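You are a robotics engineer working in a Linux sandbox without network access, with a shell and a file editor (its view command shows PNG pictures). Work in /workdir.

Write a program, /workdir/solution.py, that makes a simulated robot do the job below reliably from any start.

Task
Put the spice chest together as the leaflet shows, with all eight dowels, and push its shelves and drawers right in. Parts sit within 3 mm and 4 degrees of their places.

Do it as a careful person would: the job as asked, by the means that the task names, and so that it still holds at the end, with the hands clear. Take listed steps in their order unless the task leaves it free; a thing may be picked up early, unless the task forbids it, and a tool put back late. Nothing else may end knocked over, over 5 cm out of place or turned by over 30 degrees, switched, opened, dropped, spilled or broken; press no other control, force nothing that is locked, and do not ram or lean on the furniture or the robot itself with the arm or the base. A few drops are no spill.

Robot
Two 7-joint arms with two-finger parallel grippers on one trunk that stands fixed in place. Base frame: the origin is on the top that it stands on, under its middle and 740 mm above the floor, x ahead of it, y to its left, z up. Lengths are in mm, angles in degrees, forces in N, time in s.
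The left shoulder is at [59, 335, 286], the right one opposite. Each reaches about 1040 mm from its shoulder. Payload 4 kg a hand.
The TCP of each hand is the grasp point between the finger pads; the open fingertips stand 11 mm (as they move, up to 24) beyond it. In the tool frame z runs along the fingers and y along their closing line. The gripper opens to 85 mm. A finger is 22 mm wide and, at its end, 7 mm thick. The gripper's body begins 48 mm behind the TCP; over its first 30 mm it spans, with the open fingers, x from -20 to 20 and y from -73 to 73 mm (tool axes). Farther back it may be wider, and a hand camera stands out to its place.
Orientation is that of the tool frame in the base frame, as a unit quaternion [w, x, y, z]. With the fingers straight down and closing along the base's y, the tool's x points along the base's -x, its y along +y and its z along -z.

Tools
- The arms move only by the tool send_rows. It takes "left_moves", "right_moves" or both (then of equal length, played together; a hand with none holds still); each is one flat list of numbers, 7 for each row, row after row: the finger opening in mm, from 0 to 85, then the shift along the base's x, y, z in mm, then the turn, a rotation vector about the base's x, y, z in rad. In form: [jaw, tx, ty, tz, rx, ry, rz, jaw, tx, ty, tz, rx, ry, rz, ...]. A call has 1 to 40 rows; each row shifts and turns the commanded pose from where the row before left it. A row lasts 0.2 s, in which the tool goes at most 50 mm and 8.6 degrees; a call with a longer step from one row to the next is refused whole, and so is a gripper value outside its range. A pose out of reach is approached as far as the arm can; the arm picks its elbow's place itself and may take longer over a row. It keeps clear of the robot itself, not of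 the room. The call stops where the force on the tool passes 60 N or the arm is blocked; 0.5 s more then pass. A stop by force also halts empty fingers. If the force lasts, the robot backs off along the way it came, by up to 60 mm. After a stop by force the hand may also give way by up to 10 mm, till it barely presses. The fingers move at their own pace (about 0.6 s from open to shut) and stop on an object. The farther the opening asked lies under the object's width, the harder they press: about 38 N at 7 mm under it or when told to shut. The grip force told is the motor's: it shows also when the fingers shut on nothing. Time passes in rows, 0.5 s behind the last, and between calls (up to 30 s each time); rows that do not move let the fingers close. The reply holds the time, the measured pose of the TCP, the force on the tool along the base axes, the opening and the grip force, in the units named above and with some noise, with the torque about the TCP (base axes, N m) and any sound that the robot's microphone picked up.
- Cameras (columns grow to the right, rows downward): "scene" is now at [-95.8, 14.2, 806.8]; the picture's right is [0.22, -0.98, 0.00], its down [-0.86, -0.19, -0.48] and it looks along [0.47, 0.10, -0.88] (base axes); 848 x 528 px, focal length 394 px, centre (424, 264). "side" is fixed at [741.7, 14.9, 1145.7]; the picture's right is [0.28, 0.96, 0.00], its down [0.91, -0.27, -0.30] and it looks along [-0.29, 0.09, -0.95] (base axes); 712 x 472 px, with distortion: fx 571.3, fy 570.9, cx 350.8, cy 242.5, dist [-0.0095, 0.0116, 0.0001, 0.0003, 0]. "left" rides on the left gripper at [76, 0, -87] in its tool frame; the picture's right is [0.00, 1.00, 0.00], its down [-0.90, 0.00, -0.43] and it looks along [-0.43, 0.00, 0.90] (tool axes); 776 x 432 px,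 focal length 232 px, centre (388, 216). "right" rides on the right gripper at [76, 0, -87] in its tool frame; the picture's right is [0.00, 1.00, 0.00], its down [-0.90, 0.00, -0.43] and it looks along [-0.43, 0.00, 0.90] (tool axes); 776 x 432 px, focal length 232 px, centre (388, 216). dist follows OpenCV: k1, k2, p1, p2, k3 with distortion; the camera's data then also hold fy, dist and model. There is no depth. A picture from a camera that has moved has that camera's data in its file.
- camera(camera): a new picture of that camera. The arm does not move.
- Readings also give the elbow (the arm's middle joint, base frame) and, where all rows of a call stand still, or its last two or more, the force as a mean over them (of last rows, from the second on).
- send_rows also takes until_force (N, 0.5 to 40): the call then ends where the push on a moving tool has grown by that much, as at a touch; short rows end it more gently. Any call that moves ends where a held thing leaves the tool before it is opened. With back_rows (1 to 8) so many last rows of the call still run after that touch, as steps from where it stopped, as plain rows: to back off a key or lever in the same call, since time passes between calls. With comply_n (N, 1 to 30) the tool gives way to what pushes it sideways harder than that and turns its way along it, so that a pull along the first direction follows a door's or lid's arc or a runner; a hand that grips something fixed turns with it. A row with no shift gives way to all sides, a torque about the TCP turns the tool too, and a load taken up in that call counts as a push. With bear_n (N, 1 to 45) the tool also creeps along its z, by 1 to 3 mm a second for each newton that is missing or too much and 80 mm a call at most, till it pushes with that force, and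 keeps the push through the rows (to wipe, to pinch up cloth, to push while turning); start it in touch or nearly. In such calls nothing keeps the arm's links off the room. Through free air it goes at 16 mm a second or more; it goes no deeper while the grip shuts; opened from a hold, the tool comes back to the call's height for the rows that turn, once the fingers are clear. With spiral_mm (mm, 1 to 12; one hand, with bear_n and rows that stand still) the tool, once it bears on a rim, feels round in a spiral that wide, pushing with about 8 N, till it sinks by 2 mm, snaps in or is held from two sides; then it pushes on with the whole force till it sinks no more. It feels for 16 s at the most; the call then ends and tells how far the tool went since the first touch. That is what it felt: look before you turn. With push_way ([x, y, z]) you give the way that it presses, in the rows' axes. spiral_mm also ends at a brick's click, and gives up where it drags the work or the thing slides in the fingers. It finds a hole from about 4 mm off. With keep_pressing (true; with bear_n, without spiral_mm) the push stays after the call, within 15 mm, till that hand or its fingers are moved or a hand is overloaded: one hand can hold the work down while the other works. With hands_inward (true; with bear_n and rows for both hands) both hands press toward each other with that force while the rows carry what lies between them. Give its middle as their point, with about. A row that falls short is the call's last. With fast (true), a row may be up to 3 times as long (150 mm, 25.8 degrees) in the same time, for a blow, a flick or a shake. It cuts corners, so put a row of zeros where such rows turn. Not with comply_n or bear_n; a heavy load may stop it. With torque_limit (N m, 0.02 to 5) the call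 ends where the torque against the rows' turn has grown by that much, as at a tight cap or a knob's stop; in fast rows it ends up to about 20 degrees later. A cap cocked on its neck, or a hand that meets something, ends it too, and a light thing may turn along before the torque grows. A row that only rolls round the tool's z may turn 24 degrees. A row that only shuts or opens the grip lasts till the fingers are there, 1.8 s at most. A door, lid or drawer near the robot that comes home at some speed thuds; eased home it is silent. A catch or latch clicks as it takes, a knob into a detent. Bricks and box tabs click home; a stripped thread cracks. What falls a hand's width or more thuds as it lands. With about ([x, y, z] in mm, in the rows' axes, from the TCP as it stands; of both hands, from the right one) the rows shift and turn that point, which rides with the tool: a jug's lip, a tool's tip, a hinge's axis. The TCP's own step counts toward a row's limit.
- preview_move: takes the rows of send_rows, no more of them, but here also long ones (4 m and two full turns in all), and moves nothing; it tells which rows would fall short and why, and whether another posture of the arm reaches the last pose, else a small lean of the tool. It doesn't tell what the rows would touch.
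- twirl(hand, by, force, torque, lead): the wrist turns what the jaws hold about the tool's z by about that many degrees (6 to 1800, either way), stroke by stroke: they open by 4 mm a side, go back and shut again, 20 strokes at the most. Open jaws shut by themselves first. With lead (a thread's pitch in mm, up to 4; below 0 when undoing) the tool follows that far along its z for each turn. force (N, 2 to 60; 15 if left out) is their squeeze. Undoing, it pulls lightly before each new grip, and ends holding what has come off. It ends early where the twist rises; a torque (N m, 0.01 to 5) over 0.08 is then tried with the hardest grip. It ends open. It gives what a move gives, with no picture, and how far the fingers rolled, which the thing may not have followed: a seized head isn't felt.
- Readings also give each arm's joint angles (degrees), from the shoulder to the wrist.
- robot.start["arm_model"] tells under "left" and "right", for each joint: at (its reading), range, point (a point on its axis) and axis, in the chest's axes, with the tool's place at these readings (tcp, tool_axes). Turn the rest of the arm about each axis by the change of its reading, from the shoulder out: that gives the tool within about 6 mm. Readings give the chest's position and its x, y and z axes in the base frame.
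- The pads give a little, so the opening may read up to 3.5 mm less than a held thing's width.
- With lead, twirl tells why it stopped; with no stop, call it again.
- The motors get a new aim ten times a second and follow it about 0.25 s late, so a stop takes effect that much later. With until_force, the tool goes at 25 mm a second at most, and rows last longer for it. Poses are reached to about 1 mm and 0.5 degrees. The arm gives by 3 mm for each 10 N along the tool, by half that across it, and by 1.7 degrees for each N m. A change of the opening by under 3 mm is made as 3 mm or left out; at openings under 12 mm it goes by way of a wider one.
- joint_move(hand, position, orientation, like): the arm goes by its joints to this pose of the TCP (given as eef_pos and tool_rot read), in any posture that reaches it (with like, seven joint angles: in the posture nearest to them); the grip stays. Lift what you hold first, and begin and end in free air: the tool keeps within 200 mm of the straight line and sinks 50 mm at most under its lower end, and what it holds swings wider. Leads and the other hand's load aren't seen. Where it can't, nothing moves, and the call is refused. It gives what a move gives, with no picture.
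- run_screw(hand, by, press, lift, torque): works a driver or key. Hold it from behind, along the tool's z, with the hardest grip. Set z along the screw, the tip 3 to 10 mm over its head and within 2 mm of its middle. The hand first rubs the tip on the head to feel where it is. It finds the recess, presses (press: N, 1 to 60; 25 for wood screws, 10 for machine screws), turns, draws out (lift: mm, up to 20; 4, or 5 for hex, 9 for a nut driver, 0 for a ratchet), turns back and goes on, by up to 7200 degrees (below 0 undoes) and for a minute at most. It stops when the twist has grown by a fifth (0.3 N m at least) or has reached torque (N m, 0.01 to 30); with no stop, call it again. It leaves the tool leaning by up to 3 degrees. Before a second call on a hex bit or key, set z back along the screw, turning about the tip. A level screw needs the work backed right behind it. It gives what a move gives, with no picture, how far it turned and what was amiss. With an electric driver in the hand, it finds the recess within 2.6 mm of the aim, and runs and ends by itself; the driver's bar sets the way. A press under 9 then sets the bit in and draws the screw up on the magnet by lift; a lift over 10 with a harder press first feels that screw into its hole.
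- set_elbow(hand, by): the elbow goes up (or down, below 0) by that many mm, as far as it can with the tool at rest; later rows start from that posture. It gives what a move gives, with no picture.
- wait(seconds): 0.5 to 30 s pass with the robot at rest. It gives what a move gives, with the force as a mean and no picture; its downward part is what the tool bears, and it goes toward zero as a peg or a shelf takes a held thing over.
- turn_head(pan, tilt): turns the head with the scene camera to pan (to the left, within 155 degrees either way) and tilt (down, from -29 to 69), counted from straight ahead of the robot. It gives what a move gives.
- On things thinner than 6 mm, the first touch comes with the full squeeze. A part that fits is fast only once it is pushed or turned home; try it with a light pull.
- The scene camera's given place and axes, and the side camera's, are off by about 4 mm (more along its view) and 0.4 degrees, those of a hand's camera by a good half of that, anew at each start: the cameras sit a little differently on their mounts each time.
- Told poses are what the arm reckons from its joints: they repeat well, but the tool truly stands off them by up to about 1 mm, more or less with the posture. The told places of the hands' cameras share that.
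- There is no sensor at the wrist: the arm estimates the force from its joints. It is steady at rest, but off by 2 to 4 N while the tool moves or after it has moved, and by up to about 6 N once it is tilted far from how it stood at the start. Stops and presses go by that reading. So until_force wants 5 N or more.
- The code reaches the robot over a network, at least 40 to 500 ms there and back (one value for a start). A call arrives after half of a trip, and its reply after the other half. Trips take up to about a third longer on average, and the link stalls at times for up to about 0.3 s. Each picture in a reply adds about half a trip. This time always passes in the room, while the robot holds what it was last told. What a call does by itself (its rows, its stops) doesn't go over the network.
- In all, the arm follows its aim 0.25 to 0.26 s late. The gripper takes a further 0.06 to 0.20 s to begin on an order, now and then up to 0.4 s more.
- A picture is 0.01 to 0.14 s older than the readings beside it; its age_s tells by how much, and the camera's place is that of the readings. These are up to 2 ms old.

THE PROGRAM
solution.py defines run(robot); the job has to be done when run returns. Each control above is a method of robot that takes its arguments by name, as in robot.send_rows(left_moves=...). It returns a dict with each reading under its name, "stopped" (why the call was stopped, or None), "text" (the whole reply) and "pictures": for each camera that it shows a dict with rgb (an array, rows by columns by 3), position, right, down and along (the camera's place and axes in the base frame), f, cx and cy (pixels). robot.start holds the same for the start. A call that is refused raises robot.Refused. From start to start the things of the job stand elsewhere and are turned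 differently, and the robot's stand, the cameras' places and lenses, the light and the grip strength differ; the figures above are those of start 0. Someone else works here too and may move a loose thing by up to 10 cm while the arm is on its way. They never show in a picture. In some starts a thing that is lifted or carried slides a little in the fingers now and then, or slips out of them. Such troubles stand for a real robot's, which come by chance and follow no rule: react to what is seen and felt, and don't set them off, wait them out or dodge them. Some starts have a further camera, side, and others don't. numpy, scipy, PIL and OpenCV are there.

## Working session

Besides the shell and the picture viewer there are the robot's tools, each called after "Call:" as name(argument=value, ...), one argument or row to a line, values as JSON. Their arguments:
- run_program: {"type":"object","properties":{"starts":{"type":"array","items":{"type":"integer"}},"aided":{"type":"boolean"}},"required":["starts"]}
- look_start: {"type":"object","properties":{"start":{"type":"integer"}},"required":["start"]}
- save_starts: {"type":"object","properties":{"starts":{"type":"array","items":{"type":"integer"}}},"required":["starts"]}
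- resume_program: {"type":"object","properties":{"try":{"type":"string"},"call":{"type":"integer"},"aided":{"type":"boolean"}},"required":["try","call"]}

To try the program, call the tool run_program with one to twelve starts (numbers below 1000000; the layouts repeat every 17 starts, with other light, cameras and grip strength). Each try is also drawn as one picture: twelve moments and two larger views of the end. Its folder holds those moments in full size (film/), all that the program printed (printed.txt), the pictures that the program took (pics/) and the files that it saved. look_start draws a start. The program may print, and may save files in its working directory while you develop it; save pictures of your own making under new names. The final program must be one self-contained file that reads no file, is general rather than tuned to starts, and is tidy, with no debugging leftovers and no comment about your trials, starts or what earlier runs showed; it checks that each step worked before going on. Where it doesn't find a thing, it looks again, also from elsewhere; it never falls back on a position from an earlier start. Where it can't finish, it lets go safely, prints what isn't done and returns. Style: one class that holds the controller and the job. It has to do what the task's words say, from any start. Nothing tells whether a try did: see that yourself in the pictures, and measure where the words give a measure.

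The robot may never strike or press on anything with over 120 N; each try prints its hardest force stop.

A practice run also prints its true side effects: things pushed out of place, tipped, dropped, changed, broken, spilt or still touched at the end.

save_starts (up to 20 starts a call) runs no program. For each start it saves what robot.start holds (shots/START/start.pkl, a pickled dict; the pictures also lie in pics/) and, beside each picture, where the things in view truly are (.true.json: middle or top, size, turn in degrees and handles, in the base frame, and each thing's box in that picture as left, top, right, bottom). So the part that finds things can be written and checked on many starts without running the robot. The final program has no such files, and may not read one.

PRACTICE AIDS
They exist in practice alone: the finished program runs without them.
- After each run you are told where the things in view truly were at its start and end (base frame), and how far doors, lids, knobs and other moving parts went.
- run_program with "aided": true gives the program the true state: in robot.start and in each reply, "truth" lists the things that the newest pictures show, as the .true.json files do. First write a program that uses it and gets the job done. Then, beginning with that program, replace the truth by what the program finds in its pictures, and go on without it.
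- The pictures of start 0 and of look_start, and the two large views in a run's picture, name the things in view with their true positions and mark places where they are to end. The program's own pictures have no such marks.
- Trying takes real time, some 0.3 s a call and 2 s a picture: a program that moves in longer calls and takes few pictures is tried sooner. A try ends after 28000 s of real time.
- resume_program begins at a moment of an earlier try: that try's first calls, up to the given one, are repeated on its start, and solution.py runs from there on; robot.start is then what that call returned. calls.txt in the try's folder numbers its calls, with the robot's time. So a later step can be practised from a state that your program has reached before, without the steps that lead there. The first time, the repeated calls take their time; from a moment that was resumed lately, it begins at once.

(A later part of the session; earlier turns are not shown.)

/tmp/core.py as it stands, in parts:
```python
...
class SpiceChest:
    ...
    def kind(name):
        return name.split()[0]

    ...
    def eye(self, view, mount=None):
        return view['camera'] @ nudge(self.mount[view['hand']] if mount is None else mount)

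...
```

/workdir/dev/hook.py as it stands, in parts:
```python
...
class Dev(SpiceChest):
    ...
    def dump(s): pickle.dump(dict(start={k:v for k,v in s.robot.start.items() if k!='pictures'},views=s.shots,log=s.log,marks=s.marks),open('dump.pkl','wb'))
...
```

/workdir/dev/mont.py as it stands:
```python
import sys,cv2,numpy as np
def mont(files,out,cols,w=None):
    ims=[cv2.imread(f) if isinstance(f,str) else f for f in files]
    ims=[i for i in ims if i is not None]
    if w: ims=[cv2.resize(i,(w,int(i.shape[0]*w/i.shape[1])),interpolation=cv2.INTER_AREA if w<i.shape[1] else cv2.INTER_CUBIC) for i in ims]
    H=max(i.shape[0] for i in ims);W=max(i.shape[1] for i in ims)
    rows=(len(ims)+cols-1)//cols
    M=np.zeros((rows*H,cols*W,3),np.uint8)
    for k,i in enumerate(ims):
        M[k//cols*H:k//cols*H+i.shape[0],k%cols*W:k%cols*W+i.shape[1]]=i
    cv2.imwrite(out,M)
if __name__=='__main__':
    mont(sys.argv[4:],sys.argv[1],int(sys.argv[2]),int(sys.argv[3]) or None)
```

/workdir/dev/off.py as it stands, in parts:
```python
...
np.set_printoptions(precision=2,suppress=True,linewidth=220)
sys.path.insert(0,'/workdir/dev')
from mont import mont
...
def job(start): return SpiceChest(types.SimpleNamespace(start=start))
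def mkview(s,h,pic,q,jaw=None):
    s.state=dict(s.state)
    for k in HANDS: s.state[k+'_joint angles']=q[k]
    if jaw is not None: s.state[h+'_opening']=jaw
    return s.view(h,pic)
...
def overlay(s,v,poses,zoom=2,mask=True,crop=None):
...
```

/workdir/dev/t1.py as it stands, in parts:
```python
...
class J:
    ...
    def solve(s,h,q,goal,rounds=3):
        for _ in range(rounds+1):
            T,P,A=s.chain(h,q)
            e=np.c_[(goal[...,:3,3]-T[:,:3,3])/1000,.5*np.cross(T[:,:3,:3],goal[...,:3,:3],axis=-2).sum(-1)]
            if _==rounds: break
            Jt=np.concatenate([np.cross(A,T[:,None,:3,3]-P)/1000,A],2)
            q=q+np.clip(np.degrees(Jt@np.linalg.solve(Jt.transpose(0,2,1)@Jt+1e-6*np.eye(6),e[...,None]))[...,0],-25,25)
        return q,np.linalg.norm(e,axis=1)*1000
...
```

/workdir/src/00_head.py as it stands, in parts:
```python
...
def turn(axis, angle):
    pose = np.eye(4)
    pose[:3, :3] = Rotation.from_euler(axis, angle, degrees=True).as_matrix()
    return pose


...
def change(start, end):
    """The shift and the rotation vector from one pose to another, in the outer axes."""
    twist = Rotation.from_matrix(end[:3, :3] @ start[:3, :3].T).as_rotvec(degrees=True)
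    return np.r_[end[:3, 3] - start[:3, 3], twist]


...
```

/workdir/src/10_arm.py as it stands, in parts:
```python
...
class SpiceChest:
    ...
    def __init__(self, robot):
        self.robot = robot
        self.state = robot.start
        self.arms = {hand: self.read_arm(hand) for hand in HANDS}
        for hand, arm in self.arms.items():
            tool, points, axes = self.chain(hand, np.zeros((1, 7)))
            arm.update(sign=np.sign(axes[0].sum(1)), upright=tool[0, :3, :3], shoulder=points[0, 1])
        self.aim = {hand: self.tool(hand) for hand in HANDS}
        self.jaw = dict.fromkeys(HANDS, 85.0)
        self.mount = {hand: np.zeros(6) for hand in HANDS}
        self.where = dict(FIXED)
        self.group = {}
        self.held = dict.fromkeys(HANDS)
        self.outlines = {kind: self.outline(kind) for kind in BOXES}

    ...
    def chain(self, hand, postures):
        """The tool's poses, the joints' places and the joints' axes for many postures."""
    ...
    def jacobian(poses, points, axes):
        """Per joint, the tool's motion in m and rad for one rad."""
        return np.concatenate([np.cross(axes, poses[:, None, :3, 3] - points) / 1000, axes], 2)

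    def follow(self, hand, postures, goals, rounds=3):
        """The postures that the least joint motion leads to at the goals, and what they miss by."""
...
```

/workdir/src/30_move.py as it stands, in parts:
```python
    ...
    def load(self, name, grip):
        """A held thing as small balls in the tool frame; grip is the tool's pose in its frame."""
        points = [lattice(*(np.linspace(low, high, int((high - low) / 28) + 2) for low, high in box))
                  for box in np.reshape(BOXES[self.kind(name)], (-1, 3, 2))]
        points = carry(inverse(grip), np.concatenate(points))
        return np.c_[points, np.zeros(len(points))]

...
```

```bash
cd /workdir; sed -n '4,62p' runs/011_start19/log.txt | cut -d' ' -f2- | cut -c1-110; echo; grep -A32 '^123@' runs/011_start20/log.txt | cut -d' ' -f2- | cut -c1-110
```

```text
dowel 0 block [ 449.18 -104.57    0.5  -132.7 ] 0.7991921869943494 217 dowel [-0.2   0.16] 1.0 18
grip 7.9 [-0.35 -0.21 14.2   1.  ]
plinth [-0.15  0.26 -0.08 -0.01] 0.9932885906040269 105 rel 96.31425879990388
miss [-0.32 -0.2  -0.89  0.    0.    0.06]
     sent 6.1 [ 0.1 -0.3  5.5 -0.1  0.1 -0.1] F [-0.2  0.1 -1.7]
     sent 9.6 [ 0.  -0.4  5.5 -0.2  0.1 -0.1] F [ 0.6 -1.2 -6.8]
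     sent 13.1 [ 0.3 -0.2  5.6  0.2 -0.1 -0.1] F [ 0.8  2.7 -8.8]
     sent 16.6 [ 0.2 -0.3  5.8  0.1  0.1 -0.2] F [  0.8   3.3 -14.4]
     sent 20.1 [ 0.1 -0.6  6.6 -0.3  0.1 -0.2] F [  0.4   6.5 -15.8]
     sent 23.6 [ 0.1 -0.2  8.5  0.   0.1 -0.2] F [  1.    8.1 -17.4]
     sent 27.1 [ 0.2 -0.4 11.5  0.   0.1 -0.2] F [  0.4   9.1 -18.6]
     sent 30.6 [ 0.4 -0.2 15.1  0.   0.1 -0.2] F [  0.1   7.8 -19.1]
     sent 14.6 [ 0.3 -0.2 15.1  0.1  0.1 -0.2] F [ 0.3 -0.6 -0.6]
   after grip 12.092984436893147 [(0, [21.0, 56.0])]
     sent 5.9 [ 0.1  0.2 -0.5 -0.1  0.1 -0.2] F [ 0.7 -0.6 -9.7]
     sent 9.4 [ 0.1 -1.3 -0.1  0.5 -0.  -0.1] F [  0.2   2.9 -12.3]
     sent 12.9 [ 0.3 -1.8 -0.   0.3  0.  -0.1] F [  0.1   2.4 -16.9]
     sent 16.4 [ 0.3 -2.6  0.4  0.3 -0.1 -0.1] F [ -0.6   4.1 -20.7]
     sent 19.9 [ 0.1 -2.8  0.8  0.4  0.2 -0.1] F [ -0.3   4.9 -23.8]
     sent 23.4 [-0.1 -3.3  1.6  0.6  0.2 -0.1] F [  0.4   5.5 -27.4]
     sent 26.9 [ 0.1 -3.5  2.1  0.8 -0.1  0.1] F [  0.2   5.1 -31.4]
     sent 30.4 [ 0.1 -3.5  2.2  0.8 -0.  -0.1] F [ -0.4   5.9 -36.4]
     sent 33.9 [ 0.2 -3.5  2.3  0.7 -0.2  0.1] F [ -0.9   7.4 -39.1]
     sent 37.4 [ 0.2 -3.5  2.4  0.8 -0.1  0.1] F [ -0.8   7.6 -44.1]
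     sent 2.7 [-0.1 -0.4  1.9 -0.1 -0.2  0.3] F [ 0.  -2.  -2.2]
   top at 52.3056900911875
   after press [(5, [18.0, 53.0])]
dowel 1 block [ 449.01 -105.13   -0.77 -132.52] 0.7657171666514182 207 dowel [-0.06  0.13] 1.0 18
grip 7.9 [-0.05 -0.21 14.07  1.  ]
plinth [ 0.57 -0.5   0.25 -0.35] 0.7980860181199679 135 rel 357.1804743803532
miss [ 0.24 -0.08 -0.61  0.   -0.    0.07]
     sent 6.2 [-0.5  0.   5.8  0.1  0.1 -0.1] F [ 1.1 -0.3 -0.4]
     sent 9.7 [ 0.2 -0.2  7.  -0.   0.1 -0.1] F [-0.4  0.  -5.2]
     sent 13.2 [ 0.3 -0.3  7.1 -0.1  0.1 -0.1] F [ 1.5 -1.3 -7.9]
     sent 16.7 [ 0.2 -0.2  7.5  0.1  0.1 -0.1] F [  3.3   0.2 -11.4]
     sent 20.2 [-0.3 -0.3  7.7 -0.1  0.1  0. ] F [  4.6   0.  -13.6]
     sent 23.7 [-1.6 -0.1 10.1 -0.2 -0.3  0. ] F [  6.3  -0.6 -15.7]
     sent 27.2 [-1.7 -0.1 12.3 -0.2 -0.4 -0.1] F [  3.8   0.2 -18. ]
     sent 30.7 [-2.1  0.  14.8 -0.2 -0.4 -0.1] F [  3.6  -0.2 -20.8]
     sent 34.2 [-2.4 -0.  16.8 -0.1 -0.3 -0.2] F [  4.3  -0.8 -21.5]
     sent 16.5 [-2.   0.  16.8 -0.  -0.5 -0.2] F [-2.1 -0.7 -2.2]
   after grip 13.814800761616738 [(5, [19.0, 55.0])]
STOP send_rows stopped in row 1 (right hand): the arm was blocked; the commanded pose is now the measured one 
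     sent 5.6 [ 0.9 -0.   1.2 -0.   0.  -0.2] F [ 1.1  1.2 -5.2]
     sent 9.1 [ 0.2  0.   1.3 -0.2  0.2 -0.2] F [ 3.1  1.6 -8.6]
     sent 12.6 [-0.7  0.1  1.4 -0.2 -0.1  0.2] F [  4.9   0.7 -12. ]
     sent 16.1 [-0.9  0.   1.7 -0.3 -0.6  0.3] F [  3.6   0.6 -17.6]
     sent 19.6 [-1.2  0.1  1.9 -0.1 -0.3  0.2] F [  4.5   0.5 -20.9]
     sent 23.1 [-1.3 -0.   2.  -0.2 -0.2  0.2] F [  5.3   0.3 -24.8]
     sent 26.6 [-1.3 -0.   2.1 -0.1 -0.4  0.3] F [  7.7   1.  -27.2]
     sent 30.1 [-1.4  0.1  2.2 -0.2 -0.1  0.3] F [  9.8   0.7 -31.7]
     sent 33.6 [-1.3  0.2  2.4 -0.3 -0.2  0.2] F [ 10.3   0.  -35.1]
     sent 37.1 [-1.5  0.3  1.8 -0.2 -0.2  0.2] F [-0.3 -1.1 -0.3]
     sent 2.0 [ 0.3  0.2  2.  -0.2 -0.3  0.2] F [-0.9 -0.6 -1.3]
   top at 53.1056900911875
   after press [(5, [18.0, 54.0])]
dowel 2 block [ 448.39 -105.59   -0.52 -132.7 ] 0.8252694669194246 191 dowel [0.22 0.01] 1.0 19
grip 7.9 [ 0.09 -0.15 13.92  1.  ]
plinth [ 0.22  0.04 -0.03  0.13] 0.8724578349821029 138 rel 276.0673501794852

plinth [-0.4   0.34 -0.25 -0.18] 1.0 75 rel 81.87215334346229
miss [ 0.05 -0.32 -0.4  -0.1   0.05 -0.29]
     sent 6.3 [ 0.3 -0.6  5.9  0.   0.   0.3] F [ 0.2  0.5 -1.5]
     sent 9.8 [-0.3  0.1  7.5  0.   0.   0.3] F [-0.1 -0.4 -6.2]
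     sent 13.3 [-0.3 -0.1  8.4 -0.4 -0.   0.3] F [-1.   3.  -7.5]
     sent 16.8 [-0.1 -0.2  9.6 -0.3  0.  -0.2] F [ -0.8   4.6 -10.5]
     sent 20.3 [-0.3 -0.1 11.3 -0.4 -0.  -0.1] F [ -0.5   6.1 -13.3]
     sent 23.8 [-0.3 -0.1 12.9 -0.1  0.1 -0.1] F [  0.1   6.7 -15.3]
     sent 27.3 [-0.4 -0.1 15.7 -0.   0.  -0.1] F [ -0.7   7.7 -14.9]
     sent 15.5 [-0.4 -0.2 15.9  0.1 -0.1 -0. ] F [-2.   0.3  0.1]
   after grip 12.696429412907769 [(0, [14.0, 49.0])]
     sent 5.1 [-0.5 -1.   5.6 -0.   0.  -0. ] F [-0.2  0.2  0.5]
     sent 8.6 [-0.5  0.9  6.7 -0.1 -0.1 -0. ] F [-1.5 -1.9 -2.6]
     sent 12.1 [-0.7  0.3  6.9  0.1  0.1 -0. ] F [-0.   0.9 -7.5]
     sent 15.6 [-0.7  0.   7.2  0.3  0.1 -0. ] F [ -0.1   2.4 -11.6]
     sent 19.1 [-0.9 -0.2  7.4  0.1  0.1 -0.1] F [  0.7   4.  -15.7]
     sent 22.6 [-1.  -0.2  7.5  0.3 -0.   0. ] F [ -0.2   5.1 -21.4]
     sent 26.1 [-1.1 -0.1  7.7  0.4  0.   0. ] F [  0.7   6.9 -24.8]
     sent 29.6 [-0.9 -0.5  7.7  0.6 -0.2  0.1] F [  1.2   8.4 -28.9]
     sent 33.1 [-1.  -0.6  8.   0.6 -0.2  0.3] F [  0.4  10.  -32.9]
     sent 34.7 [-1.2 -1.   8.9  0.3 -0.2  0.3] F [  0.   10.6 -35.5]
     sent 36.2 [-1.2 -1.  10.5  0.3 -0.2  0.3] F [  0.1  11.6 -33.4]
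     sent 37.7 [-1.3 -1.2 10.9  0.6 -0.2  0.1] F [  0.8   8.7 -37.4]
     sent 39.2 [-1.3 -1.1 10.9  0.8 -0.   0.1] F [  1.8   8.4 -39.9]
     sent 10.6 [-0.4  1.1 10.3 -0.   0.  -0.1] F [-0.6 -0.4 -0.4]
   top at 43.8056900911875
   after press [(1, [10.0, 45.0])]
dowel 3 block [ 329.39 -190.81   -0.6  -139.3 ] 0.7118188572484393 172 dowel [ 0.02 -0.05] 1.0 19
grip 8.1 [ 0.23 -0.37 14.1   1.  ]
plinth [ 0.28 -0.15  0.54 -0.21] 0.7120259162038565 161 rel 5.4318259683533725
miss [ 0.03 -0.19  0.15  0.04 -0.36  0.32]
     sent 7.0 [-1.  -0.3  6.7  0.2 -0.3  0.2] F [ 0.9 -0.   0.1]
     sent 10.5 [-0.1  0.   7.5  0.2 -0.3  0.2] F [-0.4  0.9 -3.6]
```

```bash
cd /workdir; cat > /tmp/a.py <<'E'
import sys; sys.path.insert(0,'/workdir/dev')
from off import *
from scipy.optimize import least_squares
R=[]
for f in sorted(glob.glob('runs/011*/dump.pkl')):
    d=pickle.load(open(f,'rb')); s=job(d['start'])
    for l in d['log']:
        if l['ok'] and np.linalg.norm(l['F'])>6:
            J=s.jacobian(*s.chain(l['h'],l['q'][None]))[0]; e=change(l['goal'],l['tool'])
            # joint-space deflection
            qa=s.follow(l['h'],l['q'][None],l['goal'][None])[0][0]; qb=s.follow(l['h'],l['q'][None],l['tool'][None])[0][0]
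            R.append((J,np.r_[l['F'],l['T']],e,qb-qa,l['q'],f[5:16],l['n']))
print(len(R))
for r in R[::9]:
    tau=r[0]@r[1]; print(r[5][-2:],r[6],'q',r[4][[1,3,5]],'W',r[1],'tau',tau.round(1),'dq',r[3].round(2))
def pred(c,J,W):
    t=J.T@(c[:7]/1000*(J@W)); return np.r_[1000*t[:3]+c[7]*W[:3],np.degrees(t[3:])+c[8]*W[3:]]
for useT in(1,0):
  res=lambda c:np.concatenate([(pred(c,J,W*[1,1,1,useT,useT,useT])-e)*[1,1,1,4,4,4] for J,W,e,*_ in R]+[c[7:]*100,(c[:7]-3)*.3])
  o=least_squares(res,np.r_[np.ones(7)*2,0,0],loss='soft_l1'); print(1000/o.x[:7],o.x[7:],np.sqrt((o.fun[:-9].reshape(-1,6)**2).mean(0)))
E
python3 /tmp/a.py
```

```text
153
19 45 q [53.8 67.6 58.5] W [-1.1  -0.7   6.8   0.2   0.2   0.01] tau [ 0.3 -3.9 -0.5 -1.3 -0.4  0.3  0. ] dq [-0.08 -0.53 -0.09  0.33 -0.02 -0.25  0.14]
19 60 q [52.5 66.8 60.9] W [ 1.2   2.1  16.9  -0.02  0.08  0.06] tau [  0.3 -10.7  -0.4  -5.7  -0.1  -0.7   0.1] dq [-0.08 -1.1  -0.11 -0.27 -0.02  0.2   0.18]
19 84 q [54.4 66.6 58.9] W [ 2.6   2.1  11.4   0.29 -0.03  0.21] tau [-0.  -8.  -0.2 -4.9  0.  -1.3  0.2] dq [-0.05 -0.81 -0.08 -0.12 -0.01 -0.32  0.12]
19 100 q [53.2 65.6 61.5] W [ 3.6   2.7  20.9   0.06  0.09  0.18] tau [ -0.2 -13.7  -0.1  -7.8   0.2  -1.3   0.2] dq [ 0.06 -1.37  0.03 -0.68  0.01  0.36 -0.13]
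19 128 q [ 40.1 100.5  39.6] W [ 5.1   7.8  17.6  -0.1   0.06  0.07] tau [  0.5 -10.3  -0.6  -8.5  -0.2  -2.7   0.1] dq [-0.2  -1.41 -0.16 -0.25 -0.1  -0.26  0.19]
19 143 q [37.8 99.8 43.3] W [ 5.7   6.5  34.9   0.08  0.09  0.06] tau [ -0.1 -18.1  -0.  -11.9  -0.   -2.5   0.1] dq [ 0.01 -2.21 -0.02 -1.13  0.01  1.15 -0.01]
19 168 q [ 40.3 100.2  40.2] W [ 3.8   3.6  24.7   0.13  0.09  0.06] tau [  0.1 -12.8  -0.5  -7.8  -0.   -1.6   0.1] dq [ 0.23 -1.49  0.1  -0.43  0.09  0.48 -0.23]
19 184 q [40.4 99.6 40.9] W [-2.8  -4.6  13.2  -0.07  0.05  0.27] tau [-0.4 -4.9  0.3  0.3  0.5  1.8  0.3] dq [-0.31 -0.61 -0.13 -0.52 -0.12  1.4   0.26]
20 51 q [45.3 87.1 47.7] W [ 2.8   5.6  12.4   0.04 -0.06  0.  ] tau [ 0.3 -8.1 -0.3 -6.2 -0.1 -2.   0. ] dq [ 0.05 -0.83  0.04 -0.49  0.03  0.17 -0.06]
20 66 q [43.4 87.1 49.9] W [ 1.8   1.8  26.4   0.14 -0.02  0.  ] tau [ -0.3 -14.5   0.   -7.7   0.1  -0.8   0. ] dq [ 0.12 -1.91  0.07 -0.25  0.17  0.4  -0.05]
20 92 q [52.6 72.1 55.6] W [ 0.9   1.   23.    0.03  0.23 -0.07] tau [ -0.2 -13.8  -0.4  -6.5  -0.2  -0.3  -0.1] dq [ 0.1  -1.55  0.09 -0.27  0.04  0.27 -0.23]
20 107 q [51.  70.4 59.3] W [ 3.3   7.5  35.   -0.02  0.13 -0.01] tau [  0.8 -22.3  -1.3 -13.   -0.4  -2.3  -0. ] dq [ 0.13 -2.2  -0.06 -1.43 -0.01  1.08 -0.09]
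20 142 q [44.8 85.5 49.7] W [ 0.8   0.5   7.5   0.07  0.12 -0.05] tau [-0.1 -4.2 -0.1 -2.2 -0.1 -0.2 -0.1] dq [-0.19 -0.42 -0.1  -0.32 -0.07  0.19  0.21]
20 151 q [45.3 85.4 49.8] W [ 6.7   5.6  37.4   0.03 -0.11 -0.13] tau [ -0.3 -22.   -0.3 -13.4   0.1  -2.7  -0.1] dq [-0.03 -2.38 -0.01 -1.25  0.    0.85 -0.04]
20 188 q [51.4 69.7 59.2] W [ 1.2   2.7  11.5   0.07  0.05 -0.1 ] tau [ 0.6 -7.4 -0.7 -4.4 -0.4 -0.8 -0.1] dq [-0.24 -0.74 -0.15 -0.61 -0.23  0.35  0.09]
21 49 q [51.  74.3 54.9] W [ 2.7  -0.9   9.7   0.39 -0.16  0.11] tau [-1.3 -6.4  0.9 -3.6  0.5 -0.8  0.1] dq [-0.1  -0.42 -0.1  -0.42 -0.05  0.38  0.17]
21 66 q [50.  74.2 56. ] W [ 1.3   0.1  15.5   0.27 -0.36  0.13] tau [-0.3 -9.7  0.  -5.   0.3 -0.8  0.1] dq [ 0.15 -1.02  0.08 -0.35  0.13  0.12 -0.12]
[-2560.21   663.84   748.14  1814.69 -1891.72   340.16   318.63] [0.19 0.  ] [0.79 0.66 0.9  0.64 0.6  0.53]
[-1496.85   657.29   635.04  1805.59 -1645.87   324.26   332.62] [0.19 0.  ] [0.82 0.71 0.87 0.69 0.63 0.54]
```

```bash
cd /workdir; cat > /tmp/a.py <<'E'
import sys; sys.path.insert(0,'/workdir/dev')
from off import *
from scipy.optimize import least_squares
R=[]
for f in sorted(glob.glob('runs/011*/dump.pkl')):
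    d=pickle.load(open(f,'rb')); s=job(d['start'])
    for l in d['log']:
        if l['ok'] and np.linalg.norm(l['F'])>6:
            J=s.jacobian(*s.chain(l['h'],l['q'][None]))[0]; e=change(l['goal'],l['tool'])
            p=l['tool'][:3,3]-s.arms[l['h']]['shoulder']; B=turn('z',np.degrees(np.arctan2(p[1],p[0])))[:3,:3]
            R.append((J,np.r_[l['F'],l['T']],e,B,np.hypot(*p[:2]),l['n'],f[14:16]))
X=np.array([np.r_[r[1][:3]@r[3],r[1][3:]@r[3]] for r in R]); E=np.array([np.r_[r[2][:3]@r[3],r[2][3:]@r[3]] for r in R]); rad=np.array([r[4] for r in R])
for lo,hi in((400,520),(520,600),(600,700)):
    m=(rad>lo)&(rad<hi); A=np.c_[X[m][:,[0,2,4]],np.ones(m.sum())]; c=np.linalg.lstsq(A,E[m][:,[0,2,4]],rcond=None)[0]
    print(lo,hi,m.sum(),'\n',c.T.round(3),(A@c-E[m][:,[0,2,4]]).std(0))
for r,x,e in list(zip(R,X,E))[:60:2]: print(r[6],r[5],int(r[4]),x,e)
E
python3 /tmp/a.py
```

```text
400 520 39 
 [[ 0.54  0.26 -4.03 -0.36]
 [ 0.22  0.59  0.98 -0.43]
 [-0.13 -0.03  0.29 -0.05]] [0.76 0.58 0.15]
520 600 80 
 [[ 0.61  0.29 -1.46 -0.34]
 [ 0.34  0.7  -0.25 -0.27]
 [-0.1  -0.05  0.37 -0.02]] [0.76 1.29 0.15]
600 700 34 
 [[ 0.61  0.25 -2.45  0.06]
 [ 0.44  0.73  0.82 -0.28]
 [-0.12 -0.05  0.62 -0.01]] [0.67 0.74 0.16]
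19 45 612 [-1.23  0.42  6.8   0.28 -0.03  0.01] [ 0.64  0.07  4.06  0.09 -0.44  0.1 ]
19 47 612 [ 3.19  1.14 14.4   0.13 -0.05 -0.01] [ 6.12  0.29 10.76  0.07 -1.13  0.21]
19 49 612 [ 7.97  1.88 17.4   0.01 -0.38 -0.03] [ 9.37  0.32 15.06  0.11 -1.84  0.21]
19 51 612 [ 7.72  0.91 19.1   0.07 -0.16  0.02] [ 9.27  0.53 15.46  0.11 -1.83  0.21]
19 59 611 [ 2.83  0.47 12.3   0.01  0.06  0.06] [ 4.12  0.13  9.47  0.01 -0.64  0.16]
19 61 610 [ 4.11 -0.17 20.7   0.12  0.14  0.03] [ 6.46  0.19 15.97 -0.05 -1.52  0.16]
19 63 609 [ 5.45  1.03 27.4  -0.02  0.15  0.06] [ 9.12 -0.17 21.77  0.19 -1.85  0.16]
19 65 609 [ 5.93  0.27 36.4  -0.03  0.1   0.06] [12.09 -0.02 28.17 -0.   -2.32  0.17]
19 67 609 [ 7.68  0.   44.1   0.02 -0.1   0.04] [16.18  0.18 34.97 -0.11 -3.18  0.03]
19 84 616 [ 3.32 -0.38 11.4   0.18 -0.23  0.21] [ 6.01  0.18  9.18  0.06 -1.26  0.1 ]
19 86 614 [ 6.3   0.3  15.7   0.15  0.01  0.2 ] [ 7.83  0.25 13.58 -0.22 -1.46  0.  ]
19 88 613 [ 3.61  0.04 20.8   0.28 -0.05  0.24] [ 7.5   0.12 15.88 -0.17 -1.41  0.11]
19 97 616 [ 3.03 -1.79  8.6   0.25 -0.02  0.14] [ 4.78 -0.02  7.79 -0.14 -1.06  0.26]
19 99 614 [ 3.53 -0.74 17.6   0.06 -0.    0.17] [ 7.41  0.06 14.39 -0.18 -1.05 -0.2 ]
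19 101 614 [ 5.3  -0.54 24.8   0.11 -0.01  0.17] [10.66  0.19 21.09 -0.11 -2.18 -0.09]
19 103 614 [ 9.75 -1.21 31.7   0.16 -0.09  0.17] [14.39  0.12 27.89 -0.16 -3.06 -0.19]
19 124 473 [-0.72  0.58  6.4  -0.03  0.2   0.12] [ 0.79 -0.16  3.38  0.03  0.06  0.02]
19 126 473 [ 5.58  0.23 13.3  -0.02  0.02  0.07] [ 6.23  0.11  9.08 -0.18 -1.04  0.03]
19 128 473 [ 9.28  0.89 17.6  -0.02  0.12  0.07] [ 9.63  0.09 12.23  0.16 -1.92  0.03]
19 130 473 [ 6.   -0.46 17.9   0.05 -0.18  0.06] [ 9.08  0.07 11.63  0.18 -1.54  0.03]
19 138 470 [ 3.4  -0.1  10.    0.1   0.17  0.11] [ 3.6   0.3   7.14  0.05 -1.08  0.02]
19 140 469 [ 4.92  0.09 20.8   0.19  0.11  0.07] [ 6.22  0.03 13.44 -0.1  -1.19  0.03]
19 142 468 [ 9.09  0.48 30.9   0.13  0.04  0.04] [11.81  0.16 20.34  0.2  -2.38  0.03]
19 144 468 [10.2  -0.43 35.7   0.16 -0.05  0.06] [13.99  0.33 23.24 -0.04 -2.53  0.04]
19 146 468 [11.45 -0.06 41.2   0.22 -0.02  0.08] [16.05  0.17 26.04  0.23 -2.97  0.14]
19 164 475 [ 5.88 -0.38 10.    0.12 -0.06 -0.02] [ 4.57  0.05  6.23  0.09 -1.12  0.08]
19 166 472 [ 3.55 -0.5  17.2   0.15  0.1   0.04] [ 4.9   0.17  9.93 -0.1  -1.31 -0.02]
19 168 472 [ 5.23 -0.04 24.7   0.16 -0.03  0.06] [ 7.79  0.42 13.52 -0.18 -1.44 -0.02]
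19 177 475 [ 3.32  0.42  9.1  -0.14  0.1   0.1 ] [ 3.69 -0.22  6.1  -0.2  -0.78  0.1 ]
19 179 473 [ 4.24 -0.06 20.5  -0.19  0.1   0.07] [ 7.5  -0.25 12.6  -0.08 -1.42 -0.04]
```

```bash
cd /workdir; cat > /tmp/a.py <<'E'
import sys; sys.path.insert(0,'/workdir/dev')
from off import *
from scipy.optimize import least_squares
R=[]
for f in sorted(glob.glob('runs/01[1-9]*/dump.pkl')):
    d=pickle.load(open(f,'rb')); s=job(d['start'])
    for l in d['log']:
        if l['ok'] and np.linalg.norm(l['F'])>6:
            J=s.jacobian(*s.chain(l['h'],l['q'][None]))[0]; e=change(l['goal'],l['tool'])
            R.append((J,np.r_[l['F'],l['T']],e,l['tool'][:3,2]))
U=np.array([1000,1000,1000,57.3,57.3,57.3])
def C(c,J,z):
    M=U[:,None]*(J.T@(c[:7,None]/1000*J)); M[:3,:3]+=c[8]*np.eye(3)+(c[7]-c[8])*np.outer(z,z); M[3:,3:]+=c[9]*np.eye(3); return M
for name,ex,x0 in (('2K',lambda x:np.r_[[x[0]]*4,[x[1]]*3,x[2:5]],[2,4,.3,.1,0]),('3K',lambda x:np.r_[[x[0]]*3,x[5],[x[1]]*3,x[2:5]],[2,4,.3,.1,0,2])):
    def res(x):
        c=ex(x); o=[]
        for J,W,e,z in R:
            M=C(c,J,z); S=M@np.diag([1.3,1.3,1.3,.14,.14,.14])**2@M.T+np.diag([.35,.35,.35,.1,.1,.1])**2
            o.append(np.linalg.solve(np.linalg.cholesky(S),M@W-e))
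        return np.concatenate(o)
    o=least_squares(res,x0,loss='soft_l1'); print(name,o.x,o.cost,o.fun.reshape(-1,6).std(0),o.fun.reshape(-1,6).mean(0))
    for i in (0,40,100): g=C(ex(o.x),R[i][0],R[i][3])[:,2]; print(g[2],np.hypot(*g[:2])/g[2],np.hypot(*g[3:5])/g[2])
E
python3 /tmp/a.py
```

```text
2K [1.02 0.61 0.32 0.34 4.87] 279.02105375694725 [0.67 0.81 0.77 1.03 1.22 0.69] [ 0.08  0.08 -0.01  0.29  0.39  0.34]
0.7682687364121679 0.35135193377805024 0.06690509095750648
0.5833493215701764 0.3709892853694375 0.06793938718646758
0.7433975196826725 0.33976655062309474 0.06710978091385673
3K [1.05 0.65 0.31 0.35 4.78 0.99] 278.97684956032424 [0.67 0.82 0.77 1.02 1.22 0.69] [ 0.08  0.08 -0.01  0.29  0.39  0.34]
0.7696683814903241 0.34964569834778236 0.0672148449746283
0.5820116830648017 0.36949106664784503 0.06851712748445288
0.7443685038815491 0.3375772715026449 0.06743375328664462
```

```bash
cd /workdir; grep -A27 '^46@' runs/011_start21/log.txt | cut -d' ' -f2- | cut -c1-110; cat > /tmp/a.py <<'E'
import sys; sys.path.insert(0,'/workdir/dev')
from off import *
ims=[]
d=pickle.load(open('runs/011_start19/dump.pkl','rb')); s=job(d['start'])
for v in d['views'][15:23]:
    s.where=v['where']; s.mount[v['hand']]=v['mount']; V=mkview(s,v['hand'],v,v['q'],v['jaw'])
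    im=overlay(s,V,{n:T for n,T in v['where'].items() if s.kind(n) in('plinth','block','dowel')},3); ims.append(im[150:950,760:1560])
mont(ims,'/tmp/m.png',4,500)
E
python3 /tmp/a.py
```

```text
miss [ 0.12 -0.63  0.01  0.21  0.15 -0.29]
     sent 6.3 [ 0.2 -0.5  5.8  0.2 -0.2 -0.2] F [-2.8  0.3 -2.1]
     sent 9.8 [ 0.3 -0.3  6.5  0.2 -0.2 -0.2] F [-2.7 -1.6 -6.5]
     sent 13.3 [ 0.4 -0.4  7.2  0.3 -0.3 -0.2] F [-2.3  1.7 -9.7]
     sent 16.8 [ 0.5 -0.5  7.8 -0.2 -0.3 -0.2] F [ -1.7   2.7 -12. ]
     sent 20.3 [ 0.4 -0.4  8.7 -0.1 -0.4 -0.2] F [ -0.7   4.  -14.6]
     sent 23.8 [ 0.4 -0.2 10.2  0.2 -0.2 -0.2] F [ -0.7   5.2 -16.5]
     sent 27.3 [ 0.3 -0.1 11.5 -0.  -0.3 -0.2] F [ -1.4   5.  -19.7]
     sent 30.8 [ 0.4 -0.3 13.4  0.  -0.4 -0.2] F [ -1.5   7.  -19.6]
     sent 34.1 [ 0.4 -0.4 16.7  0.  -0.4 -0.2] F [ -1.6   8.5 -21.2]
     sent 16.5 [ 0.3 -0.8 17.   0.2 -0.2 -0.3] F [-0.9 -2.3 -1.2]
   after grip 13.690032102673214 [(0, [13.0, 48.0])]
     sent 5.4 [-0.6 -1.   5.8 -0.   0.  -0. ] F [-0.5 -0.4  0.3]
     sent 8.9 [-0.  -0.2  7.2 -0.   0.  -0. ] F [-1.5 -2.5 -3. ]
     sent 12.4 [-0.  -0.2  7.3 -0.   0.  -0. ] F [-0.8  0.1 -6.7]
     sent 15.9 [ 0.  -0.7  7.4 -0.2 -0.2 -0. ] F [ -0.5   1.6 -11.1]
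     sent 19.4 [ 0.1 -1.1  7.5  0.2 -0.2 -0. ] F [ -0.7   1.1 -15.5]
     sent 22.9 [-0.  -1.   7.6  0.3 -0.  -0. ] F [ -0.1   3.4 -19. ]
     sent 26.4 [ 0.1 -1.   7.7  0.4 -0.2 -0. ] F [ -0.2   4.9 -24.1]
     sent 29.9 [-0.  -1.   7.9  0.3  0.1 -0. ] F [ -0.2   8.  -26.3]
     sent 33.4 [ 0.1 -1.   8.2  0.5 -0.1 -0.1] F [  0.2   7.4 -32. ]
     sent 36.9 [ 0.1 -1.   8.6  0.3 -0.2 -0.1] F [ -0.1   9.4 -35. ]
     sent 40.4 [-0.2 -0.8  8.9  0.5 -0.1 -0.2] F [  0.1  10.4 -39.3]
     sent 41.9 [-0.2 -0.8  9.4  0.4 -0.1 -0.2] F [ -0.6  10.8 -39.5]
     sent 43.4 [ 0.  -0.9 10.3  0.4 -0.1 -0.1] F [ -0.2  10.3 -40.8]
     sent 10.2 [ 0.1 -1.   9.9  0.1 -0.3 -0.2] F [-0.5 -1.6 -1.2]
   top at 44.20569009118749
   after press [(2, [10.0, 45.0])]
```

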